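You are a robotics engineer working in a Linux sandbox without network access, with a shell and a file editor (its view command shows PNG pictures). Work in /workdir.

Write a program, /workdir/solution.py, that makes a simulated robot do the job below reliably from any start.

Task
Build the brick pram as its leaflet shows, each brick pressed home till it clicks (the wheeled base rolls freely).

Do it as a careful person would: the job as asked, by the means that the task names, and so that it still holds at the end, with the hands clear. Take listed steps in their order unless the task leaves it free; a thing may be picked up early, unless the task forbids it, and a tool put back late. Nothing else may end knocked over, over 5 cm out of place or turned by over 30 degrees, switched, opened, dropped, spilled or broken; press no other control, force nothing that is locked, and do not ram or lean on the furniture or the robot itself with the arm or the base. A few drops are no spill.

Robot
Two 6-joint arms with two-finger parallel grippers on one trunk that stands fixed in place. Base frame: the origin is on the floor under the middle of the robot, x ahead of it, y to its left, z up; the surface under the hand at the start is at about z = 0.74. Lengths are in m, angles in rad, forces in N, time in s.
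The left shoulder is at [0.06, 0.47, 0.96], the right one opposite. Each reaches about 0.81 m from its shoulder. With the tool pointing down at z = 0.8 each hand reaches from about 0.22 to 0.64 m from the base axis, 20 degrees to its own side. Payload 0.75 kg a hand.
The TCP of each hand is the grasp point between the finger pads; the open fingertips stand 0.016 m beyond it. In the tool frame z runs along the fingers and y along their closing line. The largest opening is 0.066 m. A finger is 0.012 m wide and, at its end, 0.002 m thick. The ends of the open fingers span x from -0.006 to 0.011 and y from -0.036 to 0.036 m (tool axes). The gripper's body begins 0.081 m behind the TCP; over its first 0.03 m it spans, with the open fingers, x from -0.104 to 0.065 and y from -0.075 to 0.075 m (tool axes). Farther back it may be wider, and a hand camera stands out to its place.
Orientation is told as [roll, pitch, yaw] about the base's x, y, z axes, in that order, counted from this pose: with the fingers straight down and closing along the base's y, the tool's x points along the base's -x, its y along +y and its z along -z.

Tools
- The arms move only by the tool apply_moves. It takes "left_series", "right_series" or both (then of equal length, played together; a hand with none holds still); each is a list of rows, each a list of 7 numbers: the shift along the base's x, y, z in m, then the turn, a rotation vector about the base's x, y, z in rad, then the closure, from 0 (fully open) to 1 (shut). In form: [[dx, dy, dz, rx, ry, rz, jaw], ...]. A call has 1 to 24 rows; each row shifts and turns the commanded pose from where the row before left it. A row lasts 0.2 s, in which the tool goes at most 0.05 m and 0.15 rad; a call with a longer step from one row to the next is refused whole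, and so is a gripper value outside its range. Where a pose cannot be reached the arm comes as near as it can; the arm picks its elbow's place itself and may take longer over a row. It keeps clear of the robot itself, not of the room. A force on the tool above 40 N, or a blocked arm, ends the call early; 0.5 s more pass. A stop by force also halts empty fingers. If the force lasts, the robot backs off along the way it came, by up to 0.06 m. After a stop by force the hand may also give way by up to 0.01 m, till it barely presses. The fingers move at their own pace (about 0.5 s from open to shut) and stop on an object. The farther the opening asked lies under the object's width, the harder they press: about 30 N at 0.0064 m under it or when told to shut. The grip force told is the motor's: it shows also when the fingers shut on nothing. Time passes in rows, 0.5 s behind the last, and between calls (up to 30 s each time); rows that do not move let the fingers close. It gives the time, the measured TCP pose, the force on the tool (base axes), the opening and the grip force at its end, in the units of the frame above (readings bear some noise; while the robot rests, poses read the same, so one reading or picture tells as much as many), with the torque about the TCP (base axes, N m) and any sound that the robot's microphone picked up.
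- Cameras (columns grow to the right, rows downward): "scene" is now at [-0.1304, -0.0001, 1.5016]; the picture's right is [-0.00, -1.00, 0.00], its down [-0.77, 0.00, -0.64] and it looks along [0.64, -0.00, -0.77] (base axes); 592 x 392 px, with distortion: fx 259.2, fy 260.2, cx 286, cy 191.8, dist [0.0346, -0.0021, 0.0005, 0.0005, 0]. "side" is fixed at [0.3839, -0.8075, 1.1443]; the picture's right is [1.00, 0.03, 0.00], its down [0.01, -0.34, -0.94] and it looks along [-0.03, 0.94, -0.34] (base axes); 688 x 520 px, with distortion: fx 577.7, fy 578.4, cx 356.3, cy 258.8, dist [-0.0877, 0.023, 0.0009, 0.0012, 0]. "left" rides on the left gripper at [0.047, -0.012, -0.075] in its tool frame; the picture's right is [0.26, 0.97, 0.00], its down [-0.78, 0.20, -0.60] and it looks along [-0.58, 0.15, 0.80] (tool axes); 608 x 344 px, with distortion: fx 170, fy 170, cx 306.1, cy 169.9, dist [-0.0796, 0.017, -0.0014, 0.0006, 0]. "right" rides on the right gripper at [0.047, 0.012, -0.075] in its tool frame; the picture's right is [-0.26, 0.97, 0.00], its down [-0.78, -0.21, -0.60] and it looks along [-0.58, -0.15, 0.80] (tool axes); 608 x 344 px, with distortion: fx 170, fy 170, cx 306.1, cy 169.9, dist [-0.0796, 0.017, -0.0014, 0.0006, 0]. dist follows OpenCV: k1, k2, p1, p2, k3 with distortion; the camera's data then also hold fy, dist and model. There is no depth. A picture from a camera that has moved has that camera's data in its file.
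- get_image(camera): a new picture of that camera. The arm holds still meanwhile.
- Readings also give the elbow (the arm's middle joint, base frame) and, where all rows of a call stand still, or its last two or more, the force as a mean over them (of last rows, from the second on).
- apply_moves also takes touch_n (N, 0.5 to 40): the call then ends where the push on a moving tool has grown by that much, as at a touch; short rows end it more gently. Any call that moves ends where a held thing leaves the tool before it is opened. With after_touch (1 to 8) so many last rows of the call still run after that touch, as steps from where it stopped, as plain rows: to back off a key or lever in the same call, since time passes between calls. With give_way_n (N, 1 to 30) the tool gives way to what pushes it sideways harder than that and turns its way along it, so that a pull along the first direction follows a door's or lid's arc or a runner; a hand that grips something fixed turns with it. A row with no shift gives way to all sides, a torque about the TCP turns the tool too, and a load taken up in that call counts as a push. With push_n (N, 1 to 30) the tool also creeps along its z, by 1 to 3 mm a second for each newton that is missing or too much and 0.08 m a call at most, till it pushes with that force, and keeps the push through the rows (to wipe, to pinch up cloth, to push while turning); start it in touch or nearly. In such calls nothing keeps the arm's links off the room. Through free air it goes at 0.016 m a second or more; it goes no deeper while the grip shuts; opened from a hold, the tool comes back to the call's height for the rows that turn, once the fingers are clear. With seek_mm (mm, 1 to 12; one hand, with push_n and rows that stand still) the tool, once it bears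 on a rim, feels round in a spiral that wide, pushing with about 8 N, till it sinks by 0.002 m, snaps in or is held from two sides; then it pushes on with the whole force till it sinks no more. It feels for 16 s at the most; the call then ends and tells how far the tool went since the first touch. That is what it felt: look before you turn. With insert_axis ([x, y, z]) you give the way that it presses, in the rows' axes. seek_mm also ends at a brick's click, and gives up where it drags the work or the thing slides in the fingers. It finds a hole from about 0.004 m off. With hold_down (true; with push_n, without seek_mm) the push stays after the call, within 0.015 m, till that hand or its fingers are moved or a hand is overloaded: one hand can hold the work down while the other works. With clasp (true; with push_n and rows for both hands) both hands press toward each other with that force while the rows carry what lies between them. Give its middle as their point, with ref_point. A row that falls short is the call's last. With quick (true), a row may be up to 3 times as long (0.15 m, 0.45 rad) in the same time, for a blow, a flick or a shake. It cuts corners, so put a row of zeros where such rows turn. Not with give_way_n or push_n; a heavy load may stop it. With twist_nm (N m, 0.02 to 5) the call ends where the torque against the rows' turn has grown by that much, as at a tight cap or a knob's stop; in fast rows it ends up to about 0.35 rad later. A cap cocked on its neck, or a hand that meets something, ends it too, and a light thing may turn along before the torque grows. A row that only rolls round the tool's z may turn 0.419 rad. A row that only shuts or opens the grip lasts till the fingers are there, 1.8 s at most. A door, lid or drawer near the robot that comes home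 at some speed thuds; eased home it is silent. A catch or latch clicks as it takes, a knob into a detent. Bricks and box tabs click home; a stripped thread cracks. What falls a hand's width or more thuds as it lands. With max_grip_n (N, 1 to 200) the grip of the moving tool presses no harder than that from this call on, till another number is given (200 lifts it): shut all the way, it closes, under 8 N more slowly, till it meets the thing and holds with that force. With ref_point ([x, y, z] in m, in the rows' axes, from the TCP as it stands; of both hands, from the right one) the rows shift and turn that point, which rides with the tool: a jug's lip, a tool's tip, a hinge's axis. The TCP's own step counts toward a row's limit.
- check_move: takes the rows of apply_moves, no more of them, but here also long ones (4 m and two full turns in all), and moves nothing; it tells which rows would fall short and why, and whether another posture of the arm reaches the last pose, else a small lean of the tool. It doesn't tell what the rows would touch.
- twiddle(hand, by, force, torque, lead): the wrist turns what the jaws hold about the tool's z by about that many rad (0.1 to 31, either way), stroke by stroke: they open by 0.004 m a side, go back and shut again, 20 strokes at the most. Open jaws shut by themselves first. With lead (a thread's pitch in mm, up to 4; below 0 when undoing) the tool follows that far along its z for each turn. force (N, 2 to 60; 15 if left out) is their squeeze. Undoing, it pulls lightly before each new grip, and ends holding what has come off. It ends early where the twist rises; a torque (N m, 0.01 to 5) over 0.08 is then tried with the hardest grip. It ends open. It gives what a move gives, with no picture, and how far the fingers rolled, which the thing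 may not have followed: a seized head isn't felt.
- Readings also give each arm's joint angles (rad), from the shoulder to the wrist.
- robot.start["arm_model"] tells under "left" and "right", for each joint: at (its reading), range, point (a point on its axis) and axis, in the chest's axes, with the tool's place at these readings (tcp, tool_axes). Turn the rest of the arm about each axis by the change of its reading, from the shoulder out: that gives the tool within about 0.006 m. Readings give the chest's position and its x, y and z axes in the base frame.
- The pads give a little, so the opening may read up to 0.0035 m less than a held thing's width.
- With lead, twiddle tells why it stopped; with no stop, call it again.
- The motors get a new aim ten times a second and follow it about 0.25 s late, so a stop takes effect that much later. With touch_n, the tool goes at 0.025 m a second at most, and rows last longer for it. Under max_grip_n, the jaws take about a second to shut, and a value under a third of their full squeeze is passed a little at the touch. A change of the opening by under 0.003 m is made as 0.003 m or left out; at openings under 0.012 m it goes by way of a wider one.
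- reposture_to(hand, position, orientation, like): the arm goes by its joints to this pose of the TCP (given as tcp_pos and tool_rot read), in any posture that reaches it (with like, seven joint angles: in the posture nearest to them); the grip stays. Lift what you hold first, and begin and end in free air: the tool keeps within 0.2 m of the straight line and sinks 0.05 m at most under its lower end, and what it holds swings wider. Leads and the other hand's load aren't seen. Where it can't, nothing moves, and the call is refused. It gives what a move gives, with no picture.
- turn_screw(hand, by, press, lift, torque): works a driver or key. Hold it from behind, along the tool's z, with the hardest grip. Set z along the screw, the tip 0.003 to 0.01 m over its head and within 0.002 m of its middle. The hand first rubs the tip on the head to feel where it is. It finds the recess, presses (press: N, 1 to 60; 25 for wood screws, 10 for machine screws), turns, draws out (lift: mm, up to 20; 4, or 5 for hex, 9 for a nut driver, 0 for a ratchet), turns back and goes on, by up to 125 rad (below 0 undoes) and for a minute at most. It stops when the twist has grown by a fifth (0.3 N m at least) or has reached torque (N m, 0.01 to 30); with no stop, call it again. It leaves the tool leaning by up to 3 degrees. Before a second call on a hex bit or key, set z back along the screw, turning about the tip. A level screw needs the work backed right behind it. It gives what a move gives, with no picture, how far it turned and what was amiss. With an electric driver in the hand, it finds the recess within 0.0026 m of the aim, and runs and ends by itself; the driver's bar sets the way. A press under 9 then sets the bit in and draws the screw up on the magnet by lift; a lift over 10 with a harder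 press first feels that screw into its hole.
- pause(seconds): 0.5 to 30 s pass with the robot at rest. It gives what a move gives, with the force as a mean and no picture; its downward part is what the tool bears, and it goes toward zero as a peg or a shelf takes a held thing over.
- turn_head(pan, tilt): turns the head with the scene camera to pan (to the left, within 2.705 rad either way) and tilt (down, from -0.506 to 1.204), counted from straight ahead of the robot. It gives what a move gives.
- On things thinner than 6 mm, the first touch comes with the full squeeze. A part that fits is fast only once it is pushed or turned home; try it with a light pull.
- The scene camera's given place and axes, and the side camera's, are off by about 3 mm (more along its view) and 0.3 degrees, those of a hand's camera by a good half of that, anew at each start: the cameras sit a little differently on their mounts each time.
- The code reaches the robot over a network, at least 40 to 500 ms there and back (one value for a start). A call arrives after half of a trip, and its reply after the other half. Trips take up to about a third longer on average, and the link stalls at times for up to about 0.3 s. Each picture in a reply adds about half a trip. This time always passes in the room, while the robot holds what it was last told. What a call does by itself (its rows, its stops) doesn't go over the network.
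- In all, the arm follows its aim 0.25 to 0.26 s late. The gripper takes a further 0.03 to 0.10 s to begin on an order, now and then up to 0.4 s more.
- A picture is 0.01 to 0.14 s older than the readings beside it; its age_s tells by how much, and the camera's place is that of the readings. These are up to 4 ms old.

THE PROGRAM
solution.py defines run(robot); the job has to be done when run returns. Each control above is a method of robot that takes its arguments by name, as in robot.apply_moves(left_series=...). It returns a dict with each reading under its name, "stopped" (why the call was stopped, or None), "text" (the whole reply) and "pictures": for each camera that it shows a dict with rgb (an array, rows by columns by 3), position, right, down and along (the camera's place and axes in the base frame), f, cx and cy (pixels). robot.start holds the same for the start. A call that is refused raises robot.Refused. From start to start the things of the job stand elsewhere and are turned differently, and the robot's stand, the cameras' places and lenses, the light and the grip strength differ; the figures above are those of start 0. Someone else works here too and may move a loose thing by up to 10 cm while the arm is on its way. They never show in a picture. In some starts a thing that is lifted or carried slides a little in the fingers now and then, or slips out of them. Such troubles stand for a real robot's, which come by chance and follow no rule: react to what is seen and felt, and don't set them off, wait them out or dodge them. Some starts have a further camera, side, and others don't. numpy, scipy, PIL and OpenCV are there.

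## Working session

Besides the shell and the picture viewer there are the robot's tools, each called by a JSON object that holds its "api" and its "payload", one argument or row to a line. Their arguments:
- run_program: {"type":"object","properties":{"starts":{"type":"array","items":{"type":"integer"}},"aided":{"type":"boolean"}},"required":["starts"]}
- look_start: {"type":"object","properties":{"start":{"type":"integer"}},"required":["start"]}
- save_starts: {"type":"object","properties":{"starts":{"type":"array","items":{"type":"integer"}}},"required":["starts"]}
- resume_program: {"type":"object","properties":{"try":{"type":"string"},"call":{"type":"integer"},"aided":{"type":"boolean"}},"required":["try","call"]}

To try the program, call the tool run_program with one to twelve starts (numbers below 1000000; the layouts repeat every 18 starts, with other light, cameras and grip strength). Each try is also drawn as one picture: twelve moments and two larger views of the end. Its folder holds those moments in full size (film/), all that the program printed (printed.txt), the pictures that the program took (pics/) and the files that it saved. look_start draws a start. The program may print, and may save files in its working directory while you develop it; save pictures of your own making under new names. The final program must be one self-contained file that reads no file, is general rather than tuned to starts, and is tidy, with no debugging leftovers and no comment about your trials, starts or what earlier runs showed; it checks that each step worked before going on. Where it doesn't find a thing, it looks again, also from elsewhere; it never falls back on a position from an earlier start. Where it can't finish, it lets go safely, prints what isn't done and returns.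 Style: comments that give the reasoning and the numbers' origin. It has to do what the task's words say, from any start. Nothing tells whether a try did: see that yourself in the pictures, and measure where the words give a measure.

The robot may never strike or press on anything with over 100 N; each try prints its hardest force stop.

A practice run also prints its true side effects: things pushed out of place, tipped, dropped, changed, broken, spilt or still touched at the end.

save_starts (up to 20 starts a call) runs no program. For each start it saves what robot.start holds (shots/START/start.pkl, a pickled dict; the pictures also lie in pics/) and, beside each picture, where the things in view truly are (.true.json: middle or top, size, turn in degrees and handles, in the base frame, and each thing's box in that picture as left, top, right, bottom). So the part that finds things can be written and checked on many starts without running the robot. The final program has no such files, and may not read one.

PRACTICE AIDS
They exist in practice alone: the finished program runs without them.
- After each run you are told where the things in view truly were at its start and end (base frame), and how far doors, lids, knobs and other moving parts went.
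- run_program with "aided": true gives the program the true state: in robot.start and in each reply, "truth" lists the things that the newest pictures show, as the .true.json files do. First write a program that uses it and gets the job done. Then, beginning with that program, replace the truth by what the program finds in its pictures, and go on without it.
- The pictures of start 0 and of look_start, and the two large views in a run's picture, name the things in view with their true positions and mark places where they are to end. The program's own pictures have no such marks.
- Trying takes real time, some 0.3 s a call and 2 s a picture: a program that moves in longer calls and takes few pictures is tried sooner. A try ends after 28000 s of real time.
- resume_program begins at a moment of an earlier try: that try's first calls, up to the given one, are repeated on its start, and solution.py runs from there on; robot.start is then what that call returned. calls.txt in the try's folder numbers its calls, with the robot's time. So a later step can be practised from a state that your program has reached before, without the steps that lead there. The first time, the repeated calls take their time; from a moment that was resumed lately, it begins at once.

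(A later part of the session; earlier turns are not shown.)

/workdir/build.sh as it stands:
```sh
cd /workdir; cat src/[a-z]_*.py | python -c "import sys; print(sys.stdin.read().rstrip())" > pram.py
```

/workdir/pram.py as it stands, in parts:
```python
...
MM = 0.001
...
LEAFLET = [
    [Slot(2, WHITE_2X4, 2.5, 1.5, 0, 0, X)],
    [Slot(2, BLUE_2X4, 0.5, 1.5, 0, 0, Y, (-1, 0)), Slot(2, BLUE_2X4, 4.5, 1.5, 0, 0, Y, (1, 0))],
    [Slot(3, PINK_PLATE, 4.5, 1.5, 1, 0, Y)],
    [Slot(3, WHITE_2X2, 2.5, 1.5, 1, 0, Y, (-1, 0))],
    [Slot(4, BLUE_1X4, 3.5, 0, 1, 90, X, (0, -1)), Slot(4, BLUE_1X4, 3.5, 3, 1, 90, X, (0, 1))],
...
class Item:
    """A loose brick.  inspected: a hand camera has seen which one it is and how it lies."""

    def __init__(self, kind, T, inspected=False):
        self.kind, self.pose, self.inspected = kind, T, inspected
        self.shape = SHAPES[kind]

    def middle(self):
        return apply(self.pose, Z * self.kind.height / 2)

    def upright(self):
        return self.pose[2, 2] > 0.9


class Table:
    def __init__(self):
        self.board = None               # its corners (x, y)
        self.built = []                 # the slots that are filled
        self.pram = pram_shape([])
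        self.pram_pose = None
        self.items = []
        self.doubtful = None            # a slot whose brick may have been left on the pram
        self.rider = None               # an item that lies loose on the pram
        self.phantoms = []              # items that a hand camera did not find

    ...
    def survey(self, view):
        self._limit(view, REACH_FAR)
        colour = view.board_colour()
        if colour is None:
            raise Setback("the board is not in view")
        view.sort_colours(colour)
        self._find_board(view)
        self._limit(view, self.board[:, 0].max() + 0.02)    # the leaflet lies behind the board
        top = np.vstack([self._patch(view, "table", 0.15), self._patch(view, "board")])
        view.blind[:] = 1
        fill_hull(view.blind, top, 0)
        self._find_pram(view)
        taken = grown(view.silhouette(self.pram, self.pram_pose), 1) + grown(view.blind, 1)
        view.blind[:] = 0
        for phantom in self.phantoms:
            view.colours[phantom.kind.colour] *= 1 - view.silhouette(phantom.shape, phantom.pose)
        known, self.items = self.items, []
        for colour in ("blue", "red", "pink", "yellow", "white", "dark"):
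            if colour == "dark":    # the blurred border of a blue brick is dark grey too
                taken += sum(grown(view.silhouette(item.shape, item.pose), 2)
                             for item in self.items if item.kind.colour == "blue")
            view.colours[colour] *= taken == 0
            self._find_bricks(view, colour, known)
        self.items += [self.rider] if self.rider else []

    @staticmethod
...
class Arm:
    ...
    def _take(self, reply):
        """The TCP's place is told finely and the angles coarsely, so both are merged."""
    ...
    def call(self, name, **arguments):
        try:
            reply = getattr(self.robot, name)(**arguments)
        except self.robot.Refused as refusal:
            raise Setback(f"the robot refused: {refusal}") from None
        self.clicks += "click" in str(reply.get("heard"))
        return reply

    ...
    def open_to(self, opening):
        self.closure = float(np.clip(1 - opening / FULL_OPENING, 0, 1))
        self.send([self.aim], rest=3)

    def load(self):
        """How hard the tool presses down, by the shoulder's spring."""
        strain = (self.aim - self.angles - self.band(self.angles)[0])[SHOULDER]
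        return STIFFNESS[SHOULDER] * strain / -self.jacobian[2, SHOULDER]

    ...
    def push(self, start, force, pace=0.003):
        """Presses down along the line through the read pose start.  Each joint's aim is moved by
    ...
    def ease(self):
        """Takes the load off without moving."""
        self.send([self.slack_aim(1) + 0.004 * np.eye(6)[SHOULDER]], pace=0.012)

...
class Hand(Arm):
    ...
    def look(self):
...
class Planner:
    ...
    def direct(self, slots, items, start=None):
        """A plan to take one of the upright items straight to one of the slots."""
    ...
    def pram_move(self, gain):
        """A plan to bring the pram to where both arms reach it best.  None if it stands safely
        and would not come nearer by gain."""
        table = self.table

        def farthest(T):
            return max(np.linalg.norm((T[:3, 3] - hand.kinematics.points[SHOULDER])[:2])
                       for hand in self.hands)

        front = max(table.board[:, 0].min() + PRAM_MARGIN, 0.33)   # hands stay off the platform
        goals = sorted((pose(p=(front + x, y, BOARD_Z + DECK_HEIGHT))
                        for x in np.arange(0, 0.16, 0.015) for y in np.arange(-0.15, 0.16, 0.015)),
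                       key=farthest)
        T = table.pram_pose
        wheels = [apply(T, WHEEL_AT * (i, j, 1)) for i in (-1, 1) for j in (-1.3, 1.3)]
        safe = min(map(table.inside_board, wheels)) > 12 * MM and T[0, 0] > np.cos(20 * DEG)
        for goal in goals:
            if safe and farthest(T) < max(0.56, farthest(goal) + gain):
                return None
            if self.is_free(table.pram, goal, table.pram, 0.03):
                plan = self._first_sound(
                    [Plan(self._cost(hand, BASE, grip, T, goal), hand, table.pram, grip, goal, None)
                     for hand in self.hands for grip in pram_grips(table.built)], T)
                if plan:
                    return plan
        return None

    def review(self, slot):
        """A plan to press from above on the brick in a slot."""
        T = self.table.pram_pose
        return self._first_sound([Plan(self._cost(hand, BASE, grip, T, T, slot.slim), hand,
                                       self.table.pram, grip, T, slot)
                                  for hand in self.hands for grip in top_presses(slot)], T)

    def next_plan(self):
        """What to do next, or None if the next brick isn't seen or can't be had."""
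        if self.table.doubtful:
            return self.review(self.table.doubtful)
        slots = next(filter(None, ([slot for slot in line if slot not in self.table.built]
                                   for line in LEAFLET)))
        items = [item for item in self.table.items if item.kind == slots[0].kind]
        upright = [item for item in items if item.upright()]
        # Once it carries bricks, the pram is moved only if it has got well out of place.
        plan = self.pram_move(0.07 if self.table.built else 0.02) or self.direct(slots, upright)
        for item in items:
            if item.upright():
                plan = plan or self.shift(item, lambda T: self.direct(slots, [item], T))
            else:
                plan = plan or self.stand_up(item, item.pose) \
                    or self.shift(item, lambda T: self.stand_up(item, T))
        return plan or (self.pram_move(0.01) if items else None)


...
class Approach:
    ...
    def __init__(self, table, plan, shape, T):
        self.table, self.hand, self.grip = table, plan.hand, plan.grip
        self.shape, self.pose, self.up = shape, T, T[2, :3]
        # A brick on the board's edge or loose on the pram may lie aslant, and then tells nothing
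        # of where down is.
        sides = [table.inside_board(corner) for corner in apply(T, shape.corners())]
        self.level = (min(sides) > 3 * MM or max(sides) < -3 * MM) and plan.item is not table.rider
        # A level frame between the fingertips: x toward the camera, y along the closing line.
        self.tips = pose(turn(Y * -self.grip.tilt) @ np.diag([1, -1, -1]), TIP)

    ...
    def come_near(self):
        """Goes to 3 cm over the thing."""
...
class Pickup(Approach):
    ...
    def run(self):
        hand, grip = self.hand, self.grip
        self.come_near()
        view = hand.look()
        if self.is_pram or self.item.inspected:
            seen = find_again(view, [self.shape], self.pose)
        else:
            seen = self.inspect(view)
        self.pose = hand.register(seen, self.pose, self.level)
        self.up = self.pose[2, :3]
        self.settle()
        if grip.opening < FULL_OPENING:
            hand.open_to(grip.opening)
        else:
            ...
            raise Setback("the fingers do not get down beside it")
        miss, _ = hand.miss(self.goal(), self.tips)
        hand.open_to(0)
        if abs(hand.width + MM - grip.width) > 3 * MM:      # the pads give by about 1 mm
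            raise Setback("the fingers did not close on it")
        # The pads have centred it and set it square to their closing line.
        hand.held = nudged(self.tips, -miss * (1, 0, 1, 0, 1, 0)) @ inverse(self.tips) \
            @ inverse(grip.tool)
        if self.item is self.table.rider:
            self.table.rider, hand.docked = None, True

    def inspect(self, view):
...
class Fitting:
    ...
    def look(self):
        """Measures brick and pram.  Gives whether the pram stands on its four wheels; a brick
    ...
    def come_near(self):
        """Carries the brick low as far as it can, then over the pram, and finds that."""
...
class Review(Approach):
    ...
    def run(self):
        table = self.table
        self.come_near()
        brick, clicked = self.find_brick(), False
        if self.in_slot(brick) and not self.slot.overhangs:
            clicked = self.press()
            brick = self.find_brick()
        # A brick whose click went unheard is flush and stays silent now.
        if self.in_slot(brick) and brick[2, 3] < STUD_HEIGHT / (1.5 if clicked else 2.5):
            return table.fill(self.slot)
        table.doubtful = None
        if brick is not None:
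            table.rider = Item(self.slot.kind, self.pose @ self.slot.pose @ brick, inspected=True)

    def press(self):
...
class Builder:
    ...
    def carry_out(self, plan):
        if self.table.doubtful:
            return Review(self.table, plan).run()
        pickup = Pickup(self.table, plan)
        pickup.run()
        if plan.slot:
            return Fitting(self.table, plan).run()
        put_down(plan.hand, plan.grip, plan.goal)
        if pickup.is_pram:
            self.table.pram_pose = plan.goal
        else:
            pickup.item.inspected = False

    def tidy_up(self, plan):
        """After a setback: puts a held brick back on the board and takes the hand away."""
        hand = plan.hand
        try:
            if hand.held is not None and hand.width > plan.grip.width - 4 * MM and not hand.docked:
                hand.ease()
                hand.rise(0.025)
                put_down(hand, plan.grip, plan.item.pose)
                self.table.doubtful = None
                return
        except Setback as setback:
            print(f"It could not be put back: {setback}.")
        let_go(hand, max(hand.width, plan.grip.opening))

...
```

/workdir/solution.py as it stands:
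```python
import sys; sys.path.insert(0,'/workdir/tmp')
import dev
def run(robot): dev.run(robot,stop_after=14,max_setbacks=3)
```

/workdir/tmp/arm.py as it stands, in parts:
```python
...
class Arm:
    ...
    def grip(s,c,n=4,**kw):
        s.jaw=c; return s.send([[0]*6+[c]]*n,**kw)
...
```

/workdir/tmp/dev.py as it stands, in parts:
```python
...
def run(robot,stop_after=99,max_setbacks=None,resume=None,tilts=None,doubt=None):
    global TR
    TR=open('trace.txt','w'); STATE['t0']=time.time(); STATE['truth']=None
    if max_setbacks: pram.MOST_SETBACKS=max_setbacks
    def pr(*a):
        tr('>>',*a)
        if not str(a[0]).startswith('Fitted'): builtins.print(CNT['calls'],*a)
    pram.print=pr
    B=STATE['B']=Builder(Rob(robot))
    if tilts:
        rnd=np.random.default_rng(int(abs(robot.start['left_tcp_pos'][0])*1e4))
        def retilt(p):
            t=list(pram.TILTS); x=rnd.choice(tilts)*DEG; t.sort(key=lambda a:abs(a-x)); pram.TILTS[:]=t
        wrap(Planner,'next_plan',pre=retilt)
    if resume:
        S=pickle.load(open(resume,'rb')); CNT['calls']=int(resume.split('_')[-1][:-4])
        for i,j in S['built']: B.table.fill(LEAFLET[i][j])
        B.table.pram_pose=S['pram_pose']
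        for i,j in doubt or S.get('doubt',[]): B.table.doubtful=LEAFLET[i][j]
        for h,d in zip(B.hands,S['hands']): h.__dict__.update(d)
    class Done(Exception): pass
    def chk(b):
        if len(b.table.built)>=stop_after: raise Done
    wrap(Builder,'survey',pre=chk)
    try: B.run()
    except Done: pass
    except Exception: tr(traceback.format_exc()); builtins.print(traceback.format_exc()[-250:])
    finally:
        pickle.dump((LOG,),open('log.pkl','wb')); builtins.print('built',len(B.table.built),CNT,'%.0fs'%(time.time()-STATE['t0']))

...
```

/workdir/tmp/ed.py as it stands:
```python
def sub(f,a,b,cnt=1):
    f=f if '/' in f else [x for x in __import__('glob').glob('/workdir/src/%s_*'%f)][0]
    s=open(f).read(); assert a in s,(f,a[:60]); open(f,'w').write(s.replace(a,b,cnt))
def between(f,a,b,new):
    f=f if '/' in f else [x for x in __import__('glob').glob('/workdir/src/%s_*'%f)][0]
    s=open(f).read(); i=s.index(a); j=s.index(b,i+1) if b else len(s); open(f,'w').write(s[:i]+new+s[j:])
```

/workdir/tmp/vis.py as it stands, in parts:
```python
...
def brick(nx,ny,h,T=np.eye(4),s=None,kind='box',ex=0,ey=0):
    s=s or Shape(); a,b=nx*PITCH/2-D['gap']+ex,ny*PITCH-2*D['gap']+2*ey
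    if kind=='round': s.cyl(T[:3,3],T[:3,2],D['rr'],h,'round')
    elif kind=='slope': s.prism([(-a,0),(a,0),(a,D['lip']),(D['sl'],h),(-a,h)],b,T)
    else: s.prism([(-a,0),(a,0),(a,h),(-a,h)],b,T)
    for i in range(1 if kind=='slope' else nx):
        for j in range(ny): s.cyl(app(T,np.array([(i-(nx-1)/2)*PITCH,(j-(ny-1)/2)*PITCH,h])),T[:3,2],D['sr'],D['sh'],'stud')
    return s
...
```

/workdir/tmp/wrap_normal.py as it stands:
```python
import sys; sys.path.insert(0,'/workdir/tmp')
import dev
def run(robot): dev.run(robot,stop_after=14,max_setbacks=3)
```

View /workdir/tmp/a.png

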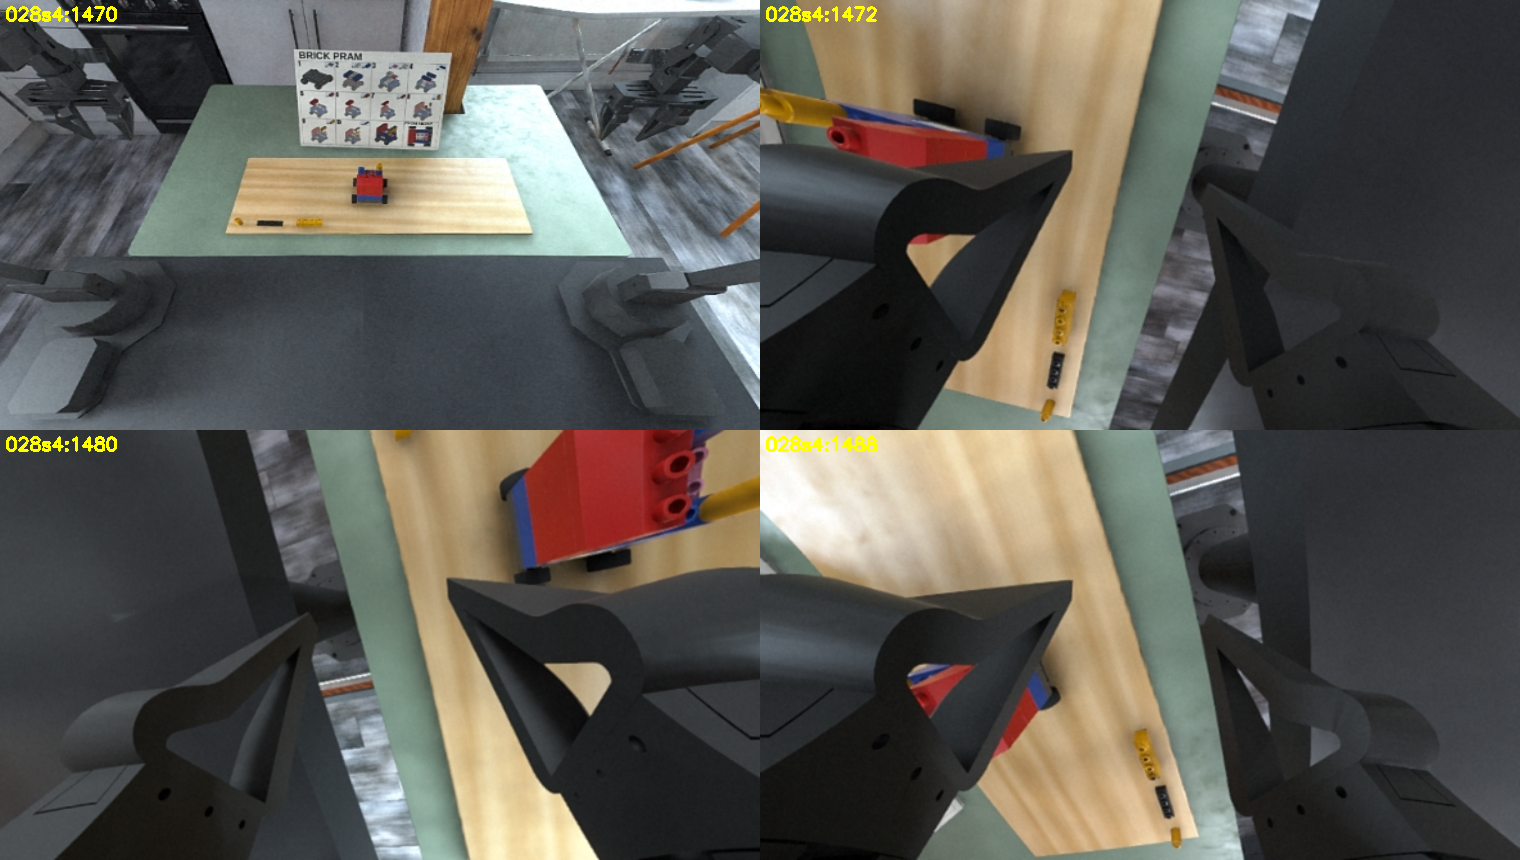

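```bash
cd /workdir && cat > tmp/e1.py <<'E'
import sys; sys.path.insert(0,'/workdir/tmp')
from ed import *
sub('d','''    """A loose brick.  inspected: a hand camera has seen which one it is and how it lies."""

    def __init__(self, kind, T, inspected=False):
        self.kind, self.pose, self.inspected = kind, T, inspected
''','''    """A loose brick.  inspected: a hand camera has seen which one it is and how it lies.
    riding: it lies on the pram."""

    def __init__(self, kind, T, inspected=False, riding=False):
        self.kind, self.pose, self.inspected, self.riding = kind, T, inspected, riding
''')
sub('d','''        self.rider = None               # an item that lies loose on the pram
''','''        self.rider = None               # that brick's pose on the pram, if it lies there loose
''')
sub('d','''        self.items += [self.rider] if self.rider else []
''','')
sub('g','''        if self.table.doubtful:
            return self.review(self.table.doubtful)
        slots = next(filter(None, ([slot for slot in line if slot not in self.table.built]
                                   for line in LEAFLET)))
        items = [item for item in self.table.items if item.kind == slots[0].kind]
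        upright = [item for item in items if item.upright()]
        # Once it carries bricks, the pram is moved only if it has got well out of place.
        plan = self.pram_move(0.07 if self.table.built else 0.02) or self.direct(slots, upright)
''','''        table = self.table
        if table.doubtful and table.rider is None:
            return self.review(table.doubtful) or self.pram_move(0.01)
        slots = next(filter(None, ([slot for slot in line if slot not in table.built]
                                   for line in LEAFLET)))
        items = [item for item in table.items if item.kind == slots[0].kind]
        if table.doubtful:
            slots = [table.doubtful]
            items = [Item(slots[0].kind, table.pram_pose @ table.rider, True, riding=True)]
        # Once it carries bricks, the pram is moved only if it has got well out of place.
        plan = None if table.doubtful else self.pram_move(0.07 if table.built else 0.02)
        plan = plan or self.direct(slots, [item for item in items if item.upright()])
''')
sub('h','''        self.level = (min(sides) > 3 * MM or max(sides) < -3 * MM) and plan.item is not table.rider
''','''        self.riding = plan.item is not table.pram and plan.item.riding
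        self.level = (min(sides) > 3 * MM or max(sides) < -3 * MM) and not self.riding
''')
sub('h','''        hand, grip = self.hand, self.grip
        self.come_near()
        view = hand.look()
        if self.is_pram''','''        hand, grip = self.hand, self.grip
        self.table.rider = None     # if this fails, the pram has to be reviewed anew
        self.come_near()
        view = hand.look()
        if self.is_pram''')
sub('h','''        if self.item is self.table.rider:
            self.table.rider, hand.docked = None, True
''','''        hand.docked = self.riding
''')
sub('h','''        table.doubtful = None
        if brick is not None:
            table.rider = Item(self.slot.kind, self.pose @ self.slot.pose @ brick, inspected=True)
''','''        if brick is None:
            table.doubtful = None
        else:
            table.rider = self.slot.pose @ brick
''')
sub('i','''        if self.table.doubtful:
            return Review''','''        if plan.slot and plan.item is self.table.pram:
            return Review''')
sub('i','''        else:
            pickup.item.inspected = False
''','''        else:
            pickup.item.inspected, self.table.doubtful = False, None
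''')
sub('i','''            if hand.held is not None and hand.width > plan.grip.width - 4 * MM and not hand.docked:
''','''            if hand.held is not None and hand.width > plan.grip.width - 4 * MM and not hand.docked:
''')
sub('tmp/dev.py','''    if resume:
''','''    if resume=='auto':
        import glob; resume=None; c=robot.start.get('clock',0); best=0.8
        for f in glob.glob('/workdir/runs/*/state_*.pkl') if c>1 else []:
            n=int(f.split('_')[-1][:-4]); R=f.rsplit('/',1)[0]
            try: l=[l for l in open(R+'/calls.txt') if l.split()[0]==str(n)][0]
            except Exception: continue
            if abs(float(l.split()[1])-c)<best: best=abs(float(l.split()[1])-c); resume=f
        builtins.print('resume',resume and resume[13:])
    if resume:
''')
E
python3 tmp/e1.py && sh build.sh; sed -i "s/stop_after=14,max_setbacks=3/stop_after=14,max_setbacks=3,resume='auto'/" tmp/wrap_normal.py; cp tmp/wrap_normal.py solution.py; python3 -c "import pram"; grep -n "^1369\|^1368" runs/028_start0/calls.txt | cut -c1-80; ls runs/028_start0/state_* | wc -l; python3 -m pyflakes pram.py 2>&1 | head
```

```text
1368:1368 1863.7 s reposture_to
1369:1369 1864.1 s get_image
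24
python3.13: No module named pyflakes
```

{"api": "resume_program", "payload": {
  "try": "028_start0",
  "call": 1369,
  "aided": true
}}

```text
start 0: the program ran to its end; ended at 2519 s after 491 calls; force stops 1, the hardest at 47 N; side effects: none; picture: runs/030_start0/film.png
truly, at the start (base frame, m): dark grey wheeled base middle [0.416, 0.023, 0.767], turned 2.0 degrees; blue two-by-four brick middle [0.403, -0.299, 0.761], turned 98.0 degrees; white two-by-four brick middle [0.327, 0.243, 0.761], turned 92.0 degrees; blue two-by-four brick middle [0.391, 0.215, 0.761], turned 94.0 degrees; white two-by-two brick middle [0.389, 0.363, 0.761], turned 95.0 degrees; pink two-by-two building plate middle [0.394, 0.296, 0.754], turned 87.0 degrees; blue one-by-four brick middle [0.423, -0.217, 0.761], turned 138.0 degrees; blue one-by-four brick middle [0.279, -0.152, 0.761], turned 92.0 degrees; red two-by-four brick middle [0.406, -0.145, 0.761], turned 93.0 degrees; red two-by-four brick middle [0.326, 0.342, 0.761], turned 93.0 degrees; red two-by-four sloped brick middle [0.338, -0.15, 0.761], turned 3.0 degrees; yellow round brick middle [0.269, 0.369, 0.761], turned -90.0 degrees; yellow round brick middle [0.276, -0.222, 0.761], turned 115.0 degrees; yellow one-by-four brick middle [0.27, 0.192, 0.761], turned 92.0 degrees; black one-by-four building plate middle [0.269, 0.293, 0.754], turned -90.0 degrees; toy wheel middle [0.381, 0.063, 0.763], turned to 0.0 degrees (shut 0.0, open 360.0)
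truly, at the end (base frame, m): dark grey wheeled base middle [0.373, -0.005, 0.767], turned -5.0 degrees; blue two-by-four brick middle [0.342, -0.003, 0.793], turned 85.0 degrees; white two-by-four brick middle [0.373, -0.005, 0.793], turned 85.0 degrees; blue two-by-four brick middle [0.405, -0.008, 0.793], turned 85.0 degrees; white two-by-two brick middle [0.373, -0.005, 0.812], turned 85.0 degrees; pink two-by-two building plate middle [0.405, -0.008, 0.806], turned 85.0 degrees; blue one-by-four brick middle [0.391, 0.017, 0.812], turned 175.0 degrees; blue one-by-four brick middle [0.387, -0.031, 0.812], turned -5.0 degrees; red two-by-four brick middle [0.342, -0.003, 0.812], turned 85.0 degrees; red two-by-four brick middle [0.342, -0.003, 0.831], turned -95.0 degrees; red two-by-four sloped brick middle [0.342, -0.003, 0.851], turned 175.0 degrees; yellow round brick middle [0.415, 0.015, 0.831], turned -96.0 degrees; yellow round brick middle [0.411, -0.033, 0.831], turned 94.0 degrees; yellow one-by-four brick middle [0.414, -0.009, 0.851], turned 85.0 degrees; black one-by-four building plate middle [0.415, -0.005, 0.868], turned -95.0 degrees
truly, parts that move: toy wheel turns from 0 (shut) to 360 (open) degrees: 0 at the start, -79.9 to 303.3 on the way, 78 at the end
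resume /028_start0/state_1369.pkl
1615 Setback at the yellow round of step 8: the brick does not go onto its studs.
1860 The pram is built.
built 14 {'move': 294, 'pic': 197, 'calls': 1860} 1056s
```

```bash
cd /workdir && python3 tmp/att.py 030s0 | cut -c1-190; grep -n '!!' runs/030_start0/trace.txt | cut -c1-170
```

```text
-- runs/030_start0
== 1375 right yellow round -> [ 40. -24. 38.4] tilt 20  [0.1 0.9]  537
  1407 n8 x0.69 r-0.9 p0.3 w0.5 y/z/N: -3.0/4.1/1 -2.3/4.1/1 -1.1/4.1/1 0.3/4.2/1 2.1/4.2/1 lift
  1437 n7 x0.31 r-0.2 p0.5 w-3.4 y/z/N: -3.1/4.0/1 -2.1/4.1/1 0.4/4.4/0 1.0/4.4/0 4.2/4.2/-0 lift
  1479 n10 x1.01 r-0.4 p0.7 w-6.1 y/z/N: -0.9/4.0/2 -0.7/4.0/2 0.8/4.3/2 3.4/4.1/2 lift
  1520 n12 x0.33 r-0.2 p0.1 w-8.1 y/z/N: -2.0/4.3/1 -2.0/4.3/1 -0.1/4.1/0 2.0/3.9/1 lift
  1537 n1 x-0.87 r0.1 p-0.5 w-10.0 y/z/N: -1.6/3.8/2 1.2/4.0/1 1.4/3.8/1 3.2/3.8/0 lift
  1558 n2 x0.45 r-0.5 p0.5 w-13.5 y/z/N: -2.2/3.7/2 -0.7/3.9/1 3.0/3.8/1 lift
  1593 n10 x-0.42 r-1.0 p0.7 w-16.9 y/z/N: -3.0/3.7/1 -0.1/3.8/1 1.4/3.8/1 3.1/3.7/1 lift
 step 8: the brick does not go onto its studs.
== 1630 right yellow round -> [ 40. -24. 38.4] tilt 12  [0.1 1. ]  546
  1668 n11 x0.57 r-0.1 p0.1 w-7.4 y/z/N: -2.8/4.9/2 -1.7/4.9/2 0.3/3.7/2 IN(x-0.09) press 3.3 CLICK 0.6 True end(-0.03 0.31)
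== 1683 left yellow round -> [40. 24. 38.4] tilt 20  [-0.1 -0.9]  538
  1712 n7 x0.92 r0.1 p0.0 w1.2 y/z/N: 1.7/6.2/2 1.7/6.2/2 1.7/6.1/2 1.4/5.3/2 IN(x0.68) press 5.2 5.1 5.2 False end(0.85 1.30) lift
  1734 n2 x0.27 r-0.8 p0.1 w2.2 y/z/N: 2.2/5.9/3 2.2/6.0/3 2.3/5.1/2 -0.7/3.2/-0 IN(x0.08) press CLICK 2.1 True end(0.06 -0.58)
== 1749 left yellow 1x4 -> [40. 0. 57.6] tilt 28  [-0.1 -0.9]  530
  1792 n15 x0.40 r1.2 p-0.3 w-0.2 y/z/N: 2.9/5.3/2 2.6/5.2/2 2.4/4.7/2 CLICK -0.1/3.4/0 IN(x0.06) press True end(0.06 -0.06)
== 1805 left black 1x4 plate -> [40. 0. 76.8] tilt 28  [-0.1 -0.9]  535
  1830 n6 x1.54 r0.2 p0.7 w-0.1 y/z/N: 2.1/6.1/2 lift
  1853 n9 x0.28 r-0.4 p0.4 w-0.0 y/z/N: 3.1/4.6/4 3.1/4.1/4 IN(x-0.12) press True end(-0.12 3.06)
300:     !! 1675 apply_moves ['heard: click']
359:     !! 1741 apply_moves ['heard: click']
363:     !! 1744 apply_moves ['heard: pop']
405:     !! 1797 apply_moves ['heard: click']
410:     !! 1800 apply_moves ['heard: pop']
437:     !! 1838 apply_moves ['heard: click']
```

```bash
cd /workdir && tail -45 runs/030_start0/trace.txt | grep -v step | cut -c1-150
```

```text
    1818 gap    3.86   1.59  19.33  -0.63  -2.74   0.29 load -1.1  held   0.13   0.59   0.18   0.30  -0.90   0.33  tip 0.0 0.0 sup 0.99 0.61
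    1820 gap    1.57   0.81  17.28   0.19  -0.73   0.15 load -0.6  held   0.26   0.67   0.28   0.29  -1.34   0.19  tip -0.0 0.0 sup 1.00 0.69
    1822 gap    1.11   0.29   7.69   0.10   0.15   0.19 load -2.0  held   0.15   0.65   0.14   0.20  -1.06   0.34  tip 0.0 -0.0 sup 1.00 0.67
    1824 gap    1.81   1.58   7.35   0.48  -0.37   0.21 load -20.4  held   0.23   0.75   0.35   0.45  -1.51   0.09  tip 0.0 0.0 sup 1.00 0.61
    1826 gap    2.07   1.53   8.52   0.21  -0.15   0.21 load -19.4  held   0.22   0.69   0.29   0.31  -1.27   0.12  tip 0.0 -0.0 sup 1.00 0.63
    1828 gap    0.84   1.18   8.37   0.16  -0.32   0.00 load -18.5  held   0.23   0.64   0.24   0.37  -1.53   0.06  tip 0.0 -0.0 sup 1.00 0.65
    line_up -> True
       sink 5.2
    1830 gap    1.54   2.06   6.07   0.21   0.68  -0.06 load  2.0  held   0.16   0.65   0.24   0.35  -1.23   0.13  tip -0.1 -0.5 sup 1.00 0.64
    slide -> False
       urge 1 -4.0
    1833 gap    1.93   2.39   8.42   0.21  -0.25  -0.18 load -17.9  held   0.28   0.74   0.35   0.44  -1.49   0.08  tip -0.0 -0.2 sup 1.00 0.63
    lift -> True
    1835 gap   -1.46   1.57   7.49  -0.33   0.59   0.23 load -17.1  held   0.24   0.67   0.28   0.33  -1.45   0.07  tip -0.0 -0.0 sup 1.00 0.68
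    1837 gap    0.94   0.96   8.05  -0.12  -0.22   0.16 load  0.7  held   0.31   0.78   0.41   0.49  -1.52  -0.01  tip -0.0 0.0 sup 1.00 0.67
     !! 1838 apply_moves ['heard: click']
    1839 gap    0.50   1.86   4.79  -0.12   0.38   0.08 load -0.4  held   0.20   0.67   0.14   0.35  -1.33  -0.00  tip 0.0 -0.0 sup 0.98 0.66
    1841 gap    1.00   1.53  10.11  -0.41   0.36   0.35 load -17.2  held   0.30   0.73   0.34   0.45  -1.50  -0.03  tip 0.0 -0.0 sup 1.00 0.62
    1843 gap    0.13   1.92   8.29  -0.36   0.74  -0.41 load  2.4  held   0.18   0.58   0.31   0.33  -1.29   0.15  tip -0.0 -0.0 sup 1.00 0.64
    1845 gap   -0.12   1.93   7.77  -0.33   0.17  -0.31 load  2.0  held   0.25   0.66   0.26   0.32  -1.71   0.12  tip -0.0 0.0 sup 1.00 0.62
    line_up -> False
    1847 gap    1.46   1.02   8.26  -0.50   0.58   0.14 load  0.8  held   0.24   0.68   0.34   0.25  -1.31   0.18  tip -0.0 0.0 sup 1.00 0.68
    1849 gap   -0.24   2.50   5.06  -0.27   0.93   0.76 load -0.2  held   0.33   0.75   0.34   0.34  -1.68   0.10  tip 0.0 -0.0 sup 0.89 0.65
    1851 gap    0.94   1.10   8.90  -0.54   0.74   0.39 load -17.1  held   0.17   0.59   0.29   0.32  -0.96   0.20  tip -0.0 0.0 sup 0.98 0.62
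    line_up -> True
       sink 5.7
    1853 gap    0.28   3.15   4.64  -0.38   0.36  -0.02 load  3.6  held   0.26   0.69   0.29   0.28  -1.46   0.12  tip 0.1 -0.1 sup 0.97 0.60
       urge 0 7.1
    1855 gap   -0.12   3.06   4.07  -0.15   0.81  -0.23 load  3.7  held   0.25   0.66   0.17   0.31  -1.52  -0.05  tip 0.0 -0.2 sup 0.98 0.65
    slide -> True
    press -> True
>> The pram is built.
```

```bash
cd /workdir && sed -n '1739,1746p;1796,1802p' runs/030_start0/calls.txt | cut -c1-200; sed -n '345,366p;392,412p' runs/030_start0/trace.txt | grep -v step| cut -c1-150; grep -l "heard: pop" runs/*/trace.txt; ls runs/030_start0 | head -20 | tr '\n' ' '
```

```text
1739 2348.6 s apply_moves
1740 2349.0 s get_image
1741 2351.7 s apply_moves
1742 2352.1 s get_image
1743 2354.0 s apply_moves
1744 2356.0 s apply_moves
1745 2357.3 s apply_moves
1746 2358.7 s apply_moves
1796 2426.4 s get_image
1797 2428.3 s apply_moves
1798 2428.7 s get_image
1799 2430.8 s apply_moves
1800 2432.7 s apply_moves
1801 2434.1 s apply_moves
1802 2435.2 s apply_moves
    1730 gap    1.25   1.66   7.77  -0.78  -0.45   1.75 load -19.4  held  -0.07  -0.22   0.47   0.35   0.34   0.00  tip 0.0 0.0 sup 0.85 0.69
    1732 gap    0.94   1.78   8.29  -0.88  -0.03   2.51 load -19.0  held  -0.12  -0.32   0.48   0.17   0.34   0.00  tip -0.0 -0.0 sup 0.84 0.70
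    line_up -> True
       sink 5.1
    1734 gap    0.27   2.21   5.89  -0.85   0.15   2.22 load  3.2  held  -0.05  -0.25   0.43   0.10   0.31   0.00  tip -0.0 0.0 sup 0.92 0.68
       urge 0 7.1
    1736 gap    0.24   2.16   6.05  -0.91   0.25   2.41 load  2.9  held  -0.08  -0.32   0.56   0.03   0.41   0.00  tip -0.1 0.0 sup 0.92 0.67
       urge 0 4.6
    1738 gap   -0.06   2.27   5.11   3.04   0.07   2.10 load  2.4  held  -0.20   1.66  -0.34   4.09   0.46   0.01  tip 0.0 0.2 sup 0.78 0.67
       urge 0 4.6
    1740 gap    0.08  -0.74   3.23  -0.25   0.47   1.67 load -0.1  held  -0.10  -0.22   0.60   0.41   0.50   0.01  tip 0.0 0.1 sup 0.81 0.70
    slide -> True
     !! 1741 apply_moves ['heard: click']
       push 3.0 read 5.2 drift 0.2 -0.1 -1.1
    1742 gap    0.06  -0.58   2.07  -0.31   0.10   1.60 load  1.7  held  -0.11  -0.19   0.50   0.30   0.29   0.00  tip 0.0 0.2 sup 0.79 0.67
    press -> True
     !! 1744 apply_moves ['heard: pop']
  survey 1749 2/2 worst 2mm 3deg pram -7 1 -1deg
== call 1749 real 817s: left yellow 1x4 -> [40.   0.  57.6] tilt 28 camside [-0.1 -0.9] stretch 530
    1786 gap    2.03   0.61  11.10   0.49  -1.06   0.06 load -17.0  held   0.06   0.56   1.76   0.83  -0.07  -0.27  tip -0.0 0.0 sup 0.94 0.62
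    1788 gap   -2.03   1.98   6.27   0.41   0.27   0.62 load  1.2  held  -0.04   0.51   1.76   0.74   0.19  -0.19  tip 0.0 -0.0 sup 0.92 0.63
    1790 gap    0.75   1.83   8.29   0.54  -0.53   0.01 load  0.6  held  -0.11   0.52   1.76   0.73   0.31  -0.13  tip 0.0 0.0 sup 0.93 0.68
    line_up -> True
       sink 5.1
    1792 gap    0.40   2.86   5.26   1.22  -0.28  -0.18 load  2.5  held  -0.04   0.63   1.87   1.04   0.30  -0.34  tip -0.2 -0.3 sup 0.95 0.66
       urge 0 8.0
    1794 gap    0.85   2.56   5.17   1.04   0.67  -0.39 load  1.6  held  -0.08   0.62   1.92   0.95   0.37  -0.34  tip -0.0 -1.0 sup 0.95 0.61
       urge 0 4.7
    1796 gap    0.57   2.44   4.65   0.44   0.51   0.10 load  1.5  held  -0.12   0.57   1.81   0.84   0.44  -0.25  tip 0.5 -0.7 sup 0.95 0.65
     !! 1797 apply_moves ['heard: click']
       urge 0 4.7
    1798 gap    0.06  -0.06   3.37   0.97   0.78   0.13 load  0.5  held  -0.21   0.58   1.67   0.94   0.50  -0.15  tip 0.1 -1.1 sup 0.93 0.65
    slide -> True
    press -> True
     !! 1800 apply_moves ['heard: pop']
  survey 1805 1/1 worst 1mm 3deg pram -1 1 2deg
runs/030_start0/trace.txt
calls.txt film film.png log.pkl pics printed.txt solution.py state_1375.pkl state_1630.pkl state_1683.pkl state_1749.pkl state_1805.pkl trace.txt 
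```

```bash
cd /workdir && cat > tmp/x.py <<'E'
import pickle,numpy as np
LOG=pickle.load(open('runs/030_start0/log.pkl','rb'))[0]
first=True
for k,e in LOG:
    if k=='look' and e['call'] in (1672,1674,1676,1734,1740,1742,1751,1775,1792,1796,1798,1818,1833,1837,1839,1841,1855):
        T=e['truth']
        if first: print(T[0] if isinstance(T,list) else list(T)[:5]); first=False
        out=[]
        for t in T:
            n=t['name']
            if any(w in n for w in('yellow','base','black')): out.append(n.split()[1][:5]+str(np.round(np.array(t.get('middle',t.get('top')))*1e3,1)))
        print(e['call'],' '.join(out),'lag',((e['aim']-e['angles'])*1e3).round())
E
python3 tmp/x.py
```

```text
{'name': 'dark grey wheeled base', 'centre': [0.389, -0.007, 0.767], 'size': [0.096, 0.09, 0.036], 'yaw': -4.0, 'tilt': 0, 'foot_top_z': [0.749, 0.785]}Traceback (most recent call last):
  File "/workdir/tmp/x.py", line 11, in <module>
    if any(w in n for w in('yellow','base','black')): out.append(n.split()[1][:5]+str(np.round(np.array(t.get('middle',t.get('top')))*1e3,1)))
                                                                                               ~~~~~~~~~~~~~~~~~~~~~~~~~~~~~~~~~~~~~~^~~~
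TypeError: unsupported operand type(s) for *: 'NoneType' and 'float'
```

```bash
cd /workdir && sed -i "s/str(np.round(np.array(t.get('middle',t.get('top')))\*1e3,1))/str([round(1e3*x) for x in t['centre']])+'t%s'%t['tilt']+str([round(1e3*x) for x in t['foot_top_z']])/" tmp/x.py && python3 tmp/x.py | tr -d ' ' | cut -c1-220
```

```text
{'name':'darkgreywheeledbase','centre':[0.389,-0.007,0.767],'size':[0.096,0.09,0.036],'yaw':-4.0,'tilt':0,'foot_top_z':[0.749,0.785]}
1672grey[389,-7,767]t0[749,785]round[269,369,761]t0[749,772]round[428,-33,834]t1[823,846]one-b[270,192,761]t0[749,772]one-b[269,293,754]t0[749,760]lag[6.-2.-4.-2.1.3.]
1674grey[389,-6,767]t0[749,785]round[269,369,761]t0[749,772]round[427,-33,834]t1[822,846]one-b[270,192,761]t0[749,772]one-b[269,293,754]t0[749,760]lag[-1.-1.-1.-1.-2.1.]
1676grey[389,-6,767]t0[749,785]round[269,369,761]t0[749,772]round[427,-33,831]t1[819,843]one-b[270,192,761]t0[749,772]one-b[269,293,754]t0[749,760]lag[-2.2.1.-0.2.0.]
1734grey[386,-7,767]t0[749,785]round[428,18,835]t0[824,847]round[424,-33,831]t1[819,843]one-b[270,192,761]t0[749,772]one-b[269,293,754]t0[749,760]lag[1.2.-8.-4.-1.8.]
1740grey[382,-6,767]t0[749,785]round[424,15,833]t0[821,844]round[421,-33,831]t1[819,843]one-b[270,192,761]t0[749,772]one-b[269,293,754]t0[749,760]lag[8.-6.-3.-1.-4.7.]
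1742grey[382,-6,767]t0[749,785]round[424,15,831]t0[820,843]round[421,-33,831]t1[819,843]one-b[270,192,761]t0[749,772]one-b[269,293,754]t0[749,760]lag[0.-2.-0.-1.1.3.]
1792grey[382,-6,767]t0[749,785]round[424,15,831]t1[819,843]round[420,-33,831]t1[819,843]one-b[423,-6,855]t1[843,867]one-b[269,293,754]t0[749,760]lag[0.-0.-8.1.3.2.]
1796grey[380,-6,768]t1[749,786]round[422,14,832]t2[820,844]round[419,-33,831]t1[819,843]one-b[421,-7,855]t1[843,867]one-b[269,293,754]t0[749,760]lag[10.-2.-3.2.-2.-4.]
1798grey[379,-6,767]t0[749,785]round[420,15,831]t1[820,843]round[417,-33,831]t1[819,843]one-b[419,-10,854]t1[841,866]one-b[269,293,754]t0[749,760]lag[8.-5.-2.4.-2.4.]
1818grey[379,-6,767]t0[749,785]round[421,15,831]t1[819,843]round[417,-33,831]t0[819,843]one-b[419,-9,853]t1[841,866]one-b[423,-7,883]t1[877,888]lag[4.-8.-10.-1.3.3.]
1833grey[378,-6,767]t0[749,785]round[420,15,831]t1[819,843]round[416,-33,831]t0[819,843]one-b[419,-9,853]t4[840,865]one-b[420,-7,872]t4[866,878]lag[0.-47.-7.2.0.5.]
1837grey[378,-6,767]t0[749,785]round[420,15,831]t1[819,843]round[416,-33,831]t0[819,843]one-b[419,-9,853]t4[840,865]one-b[420,-8,872]t4[866,877]lag[1.-4.-20.-4.4.9.]
1839grey[376,-6,767]t0[749,785]round[418,15,831]t1[819,843]round[414,-33,831]t0[819,843]one-b[417,-9,852]t6[839,864]one-b[418,-7,869]t4[863,875]lag[1.-7.-4.-5.4.7.]
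1841grey[375,-6,767]t0[749,785]round[417,15,831]t1[819,843]round[413,-33,831]t0[819,843]one-b[417,-9,851]t6[839,864]one-b[417,-7,874]t4[868,880]lag[1.-45.-8.1.1.4.]
1855grey[374,-5,767]t0[749,785]round[416,15,831]t1[819,843]round[412,-33,831]t0[819,843]one-b[415,-9,851]t5[839,863]one-b[415,-5,868]t5[862,874]lag[7.3.-12.0.-2.3.]
```

```bash
cd /workdir && cat > tmp/expop.py <<'E'
import sys,pickle; sys.path.insert(0,'/workdir')
from pram import *
def setup(robot,run,call):
    LOG=pickle.load(open('/workdir/runs/%s/log.pkl'%run,'rb'))[0]
    e=[e for k,e in LOG if k=='look' and e['call']==call][0]
    h=Hand(robot,e['side']); h.aim=e['aim'].copy(); h.lean=e['lean']; h.bias=e['bias']; h.closure=1.0
    h.heard=[]; f=h.call
    def call_(name,**k):
        r=f(name,**k)
        if r.get('heard'): h.heard.append(r['heard'])
        return r
    h.call=call_; h.z0=h.read_pose.copy()
    return h
def note(h,what,names=('round','one-by-four b','plate'),pic=True):
    out=''
    if pic:
        T=h.call('get_image',camera=h.side)['truth']
        for t in T:
            if ('base' in t['name'] or any(w in t['name'] for w in names) and 'blue' not in t['name'] and 'pink' not in t['name'] and t['centre'][2]>0.8):
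                out+=' %s,%d,%d t%s'%(round(t['centre'][0]*1e3),round(t['centre'][1]*1e3),round(t['foot_top_z'][0]*1e3),t['tilt'])
    d=(h.read_pose[:3,3]-h.z0[:3,3])*1e3
    print('%-8s'%what,h.heard,'d %.1f %.1f %.1f'%tuple(d),'load %.1f w%.1f'%(h.load(),h.width*1e3),out); h.heard=[]
def pause(h,s): h._take(h.call('pause',seconds=s))
E
cat > solution.py <<'E'
import sys; sys.path.insert(0,'/workdir/tmp')
from expop import *
def run(robot):
    h=setup(robot,'030_start0',1742); note(h,'start')
    pause(h,2); note(h,'pause')
    h.ease(); note(h,'ease')
    pause(h,3); note(h,'pause')
    h.open_to(0.0275); note(h,'open')
    pause(h,2); note(h,'pause')
    for load in (3,5.5,8):
        h.open_to(0); note(h,'shut')
        s=h.read_pose; h.push(s,load); note(h,'push%g'%load)
        h.ease(); note(h,'ease')
        h.open_to(0.0275); note(h,'open')
E
```

```text
(no output)
```

{"api": "resume_program", "payload": {
  "try": "030_start0",
  "call": 1742,
  "aided": true
}}

```text
start 0: the program ran to its end; ended at 2404 s after 35 calls; force stops 0; side effects: none; picture: runs/031_start0/film.png
truly, at the start (base frame, m): dark grey wheeled base middle [0.416, 0.023, 0.767], turned 2.0 degrees; blue two-by-four brick middle [0.403, -0.299, 0.761], turned 98.0 degrees; white two-by-four brick middle [0.327, 0.243, 0.761], turned 92.0 degrees; blue two-by-four brick middle [0.391, 0.215, 0.761], turned 94.0 degrees; white two-by-two brick middle [0.389, 0.363, 0.761], turned 95.0 degrees; pink two-by-two building plate middle [0.394, 0.296, 0.754], turned 87.0 degrees; blue one-by-four brick middle [0.423, -0.217, 0.761], turned 138.0 degrees; blue one-by-four brick middle [0.279, -0.152, 0.761], turned 92.0 degrees; red two-by-four brick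 middle [0.406, -0.145, 0.761], turned 93.0 degrees; red two-by-four brick middle [0.326, 0.342, 0.761], turned 93.0 degrees; red two-by-four sloped brick middle [0.338, -0.15, 0.761], turned 3.0 degrees; yellow round brick middle [0.269, 0.369, 0.761], turned -90.0 degrees; yellow round brick middle [0.276, -0.222, 0.761], turned 115.0 degrees; yellow one-by-four brick middle [0.27, 0.192, 0.761], turned 92.0 degrees; black one-by-four building plate middle [0.269, 0.293, 0.754], turned -90.0 degrees; toy wheel middle [0.381, 0.063, 0.763], turned to 0.0 degrees (shut 0.0, open 360.0)
truly, at the end (base frame, m): dark grey wheeled base middle [0.379, -0.005, 0.767], turned -3.0 degrees; blue two-by-four brick middle [0.347, -0.004, 0.793], turned 87.0 degrees; white two-by-four brick middle [0.379, -0.005, 0.793], turned 87.0 degrees; blue two-by-four brick middle [0.411, -0.007, 0.793], turned 87.0 degrees; white two-by-two brick middle [0.379, -0.005, 0.812], turned 87.0 degrees; pink two-by-two building plate middle [0.411, -0.007, 0.806], turned 87.0 degrees; blue one-by-four brick middle [0.396, 0.018, 0.812], turned 177.0 degrees; blue one-by-four brick middle [0.394, -0.03, 0.812], turned -3.0 degrees; red two-by-four brick middle [0.347, -0.004, 0.812], turned 87.0 degrees; red two-by-four brick middle [0.347, -0.004, 0.831], turned -93.0 degrees; red two-by-four sloped brick middle [0.347, -0.003, 0.851], turned 177.0 degrees; yellow round brick middle [0.42, 0.017, 0.831], turned -96.0 degrees; yellow round brick middle [0.418, -0.031, 0.831], turned 96.0 degrees; yellow one-by-four brick middle [0.27, 0.192, 0.761], turned 92.0 degrees; black one-by-four building plate middle [0.269, 0.293, 0.754], turned -90.0 degrees; toy wheel middle [0.414, 0.033, 0.763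], turned to 85.2 degrees (shut 0.0, open 360.0)
truly, parts that move: toy wheel turns from 0 (shut) to 360 (open) degrees: 0 at the start, 0 to 303.3 on the way, 85.2 at the end
start    [] d 0.0 0.0 0.0 load 2.0 w14.4  382,-6,749 t0 424,15,820 t0 421,-33,819 t1
pause    [] d 0.1 -0.1 -0.2 load 1.6 w14.4  383,-6,749 t0 424,15,819 t0 421,-33,819 t1
ease     [] d -0.5 0.4 0.0 load -18.3 w14.4  382,-6,749 t0 424,15,820 t1 421,-33,820 t1
pause    [] d 0.5 -0.2 1.0 load -17.6 w14.4  384,-6,749 t1 424,15,821 t0 421,-33,821 t1
open     [] d 0.5 -0.3 2.1 load -16.7 w27.3  383,-6,749 t0 425,15,819 t1 422,-33,819 t1
pause    [] d 0.9 -0.6 3.4 load -16.2 w27.3  383,-6,749 t0 425,15,819 t1 422,-33,819 t1
shut     [] d 1.1 -0.7 3.9 load -15.8 w14.4  384,-6,749 t0 425,15,820 t1 422,-33,820 t1
push3    [] d 0.0 -0.3 3.5 load 3.3 w14.4  382,-6,749 t0 424,15,819 t0 421,-33,819 t1
ease     [] d 0.0 0.0 3.7 load -18.0 w14.4  383,-6,749 t0 424,15,820 t0 421,-32,819 t1
open     [] d -0.1 -0.6 5.5 load -16.9 w27.3  383,-6,749 t0 424,15,819 t0 421,-32,819 t1
shut     [] d 0.1 -0.4 6.4 load -16.1 w14.4  383,-6,749 t0 424,15,820 t0 421,-32,820 t1
push5.5  [] d -1.6 -0.1 5.8 load 5.6 w14.4  381,-6,749 t0 422,16,819 t0 419,-32,819 t1
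ease     [] d -2.1 0.8 6.0 load -17.7 w14.4  380,-5,749 t0 422,17,819 t0 419,-31,819 t1
open     [] d -2.5 0.7 8.2 load -15.8 w27.3  380,-5,749 t0 422,16,819 t1 419,-31,819 t1
shut     [] d -2.3 0.8 9.5 load -15.0 w14.4  381,-5,749 t0 422,17,820 t1 419,-31,820 t1
push8    [] d -2.4 1.2 8.6 load 8.0 w14.4  380,-5,749 t0 421,17,819 t0 419,-31,819 t1
ease     [] d -3.8 1.6 8.9 load -18.2 w14.4  379,-5,749 t0 420,17,820 t0 418,-31,820 t1
open     [] d -2.9 1.7 9.9 load -17.6 w27.3  379,-5,749 t0 420,17,819 t1 418,-31,819 t1
```

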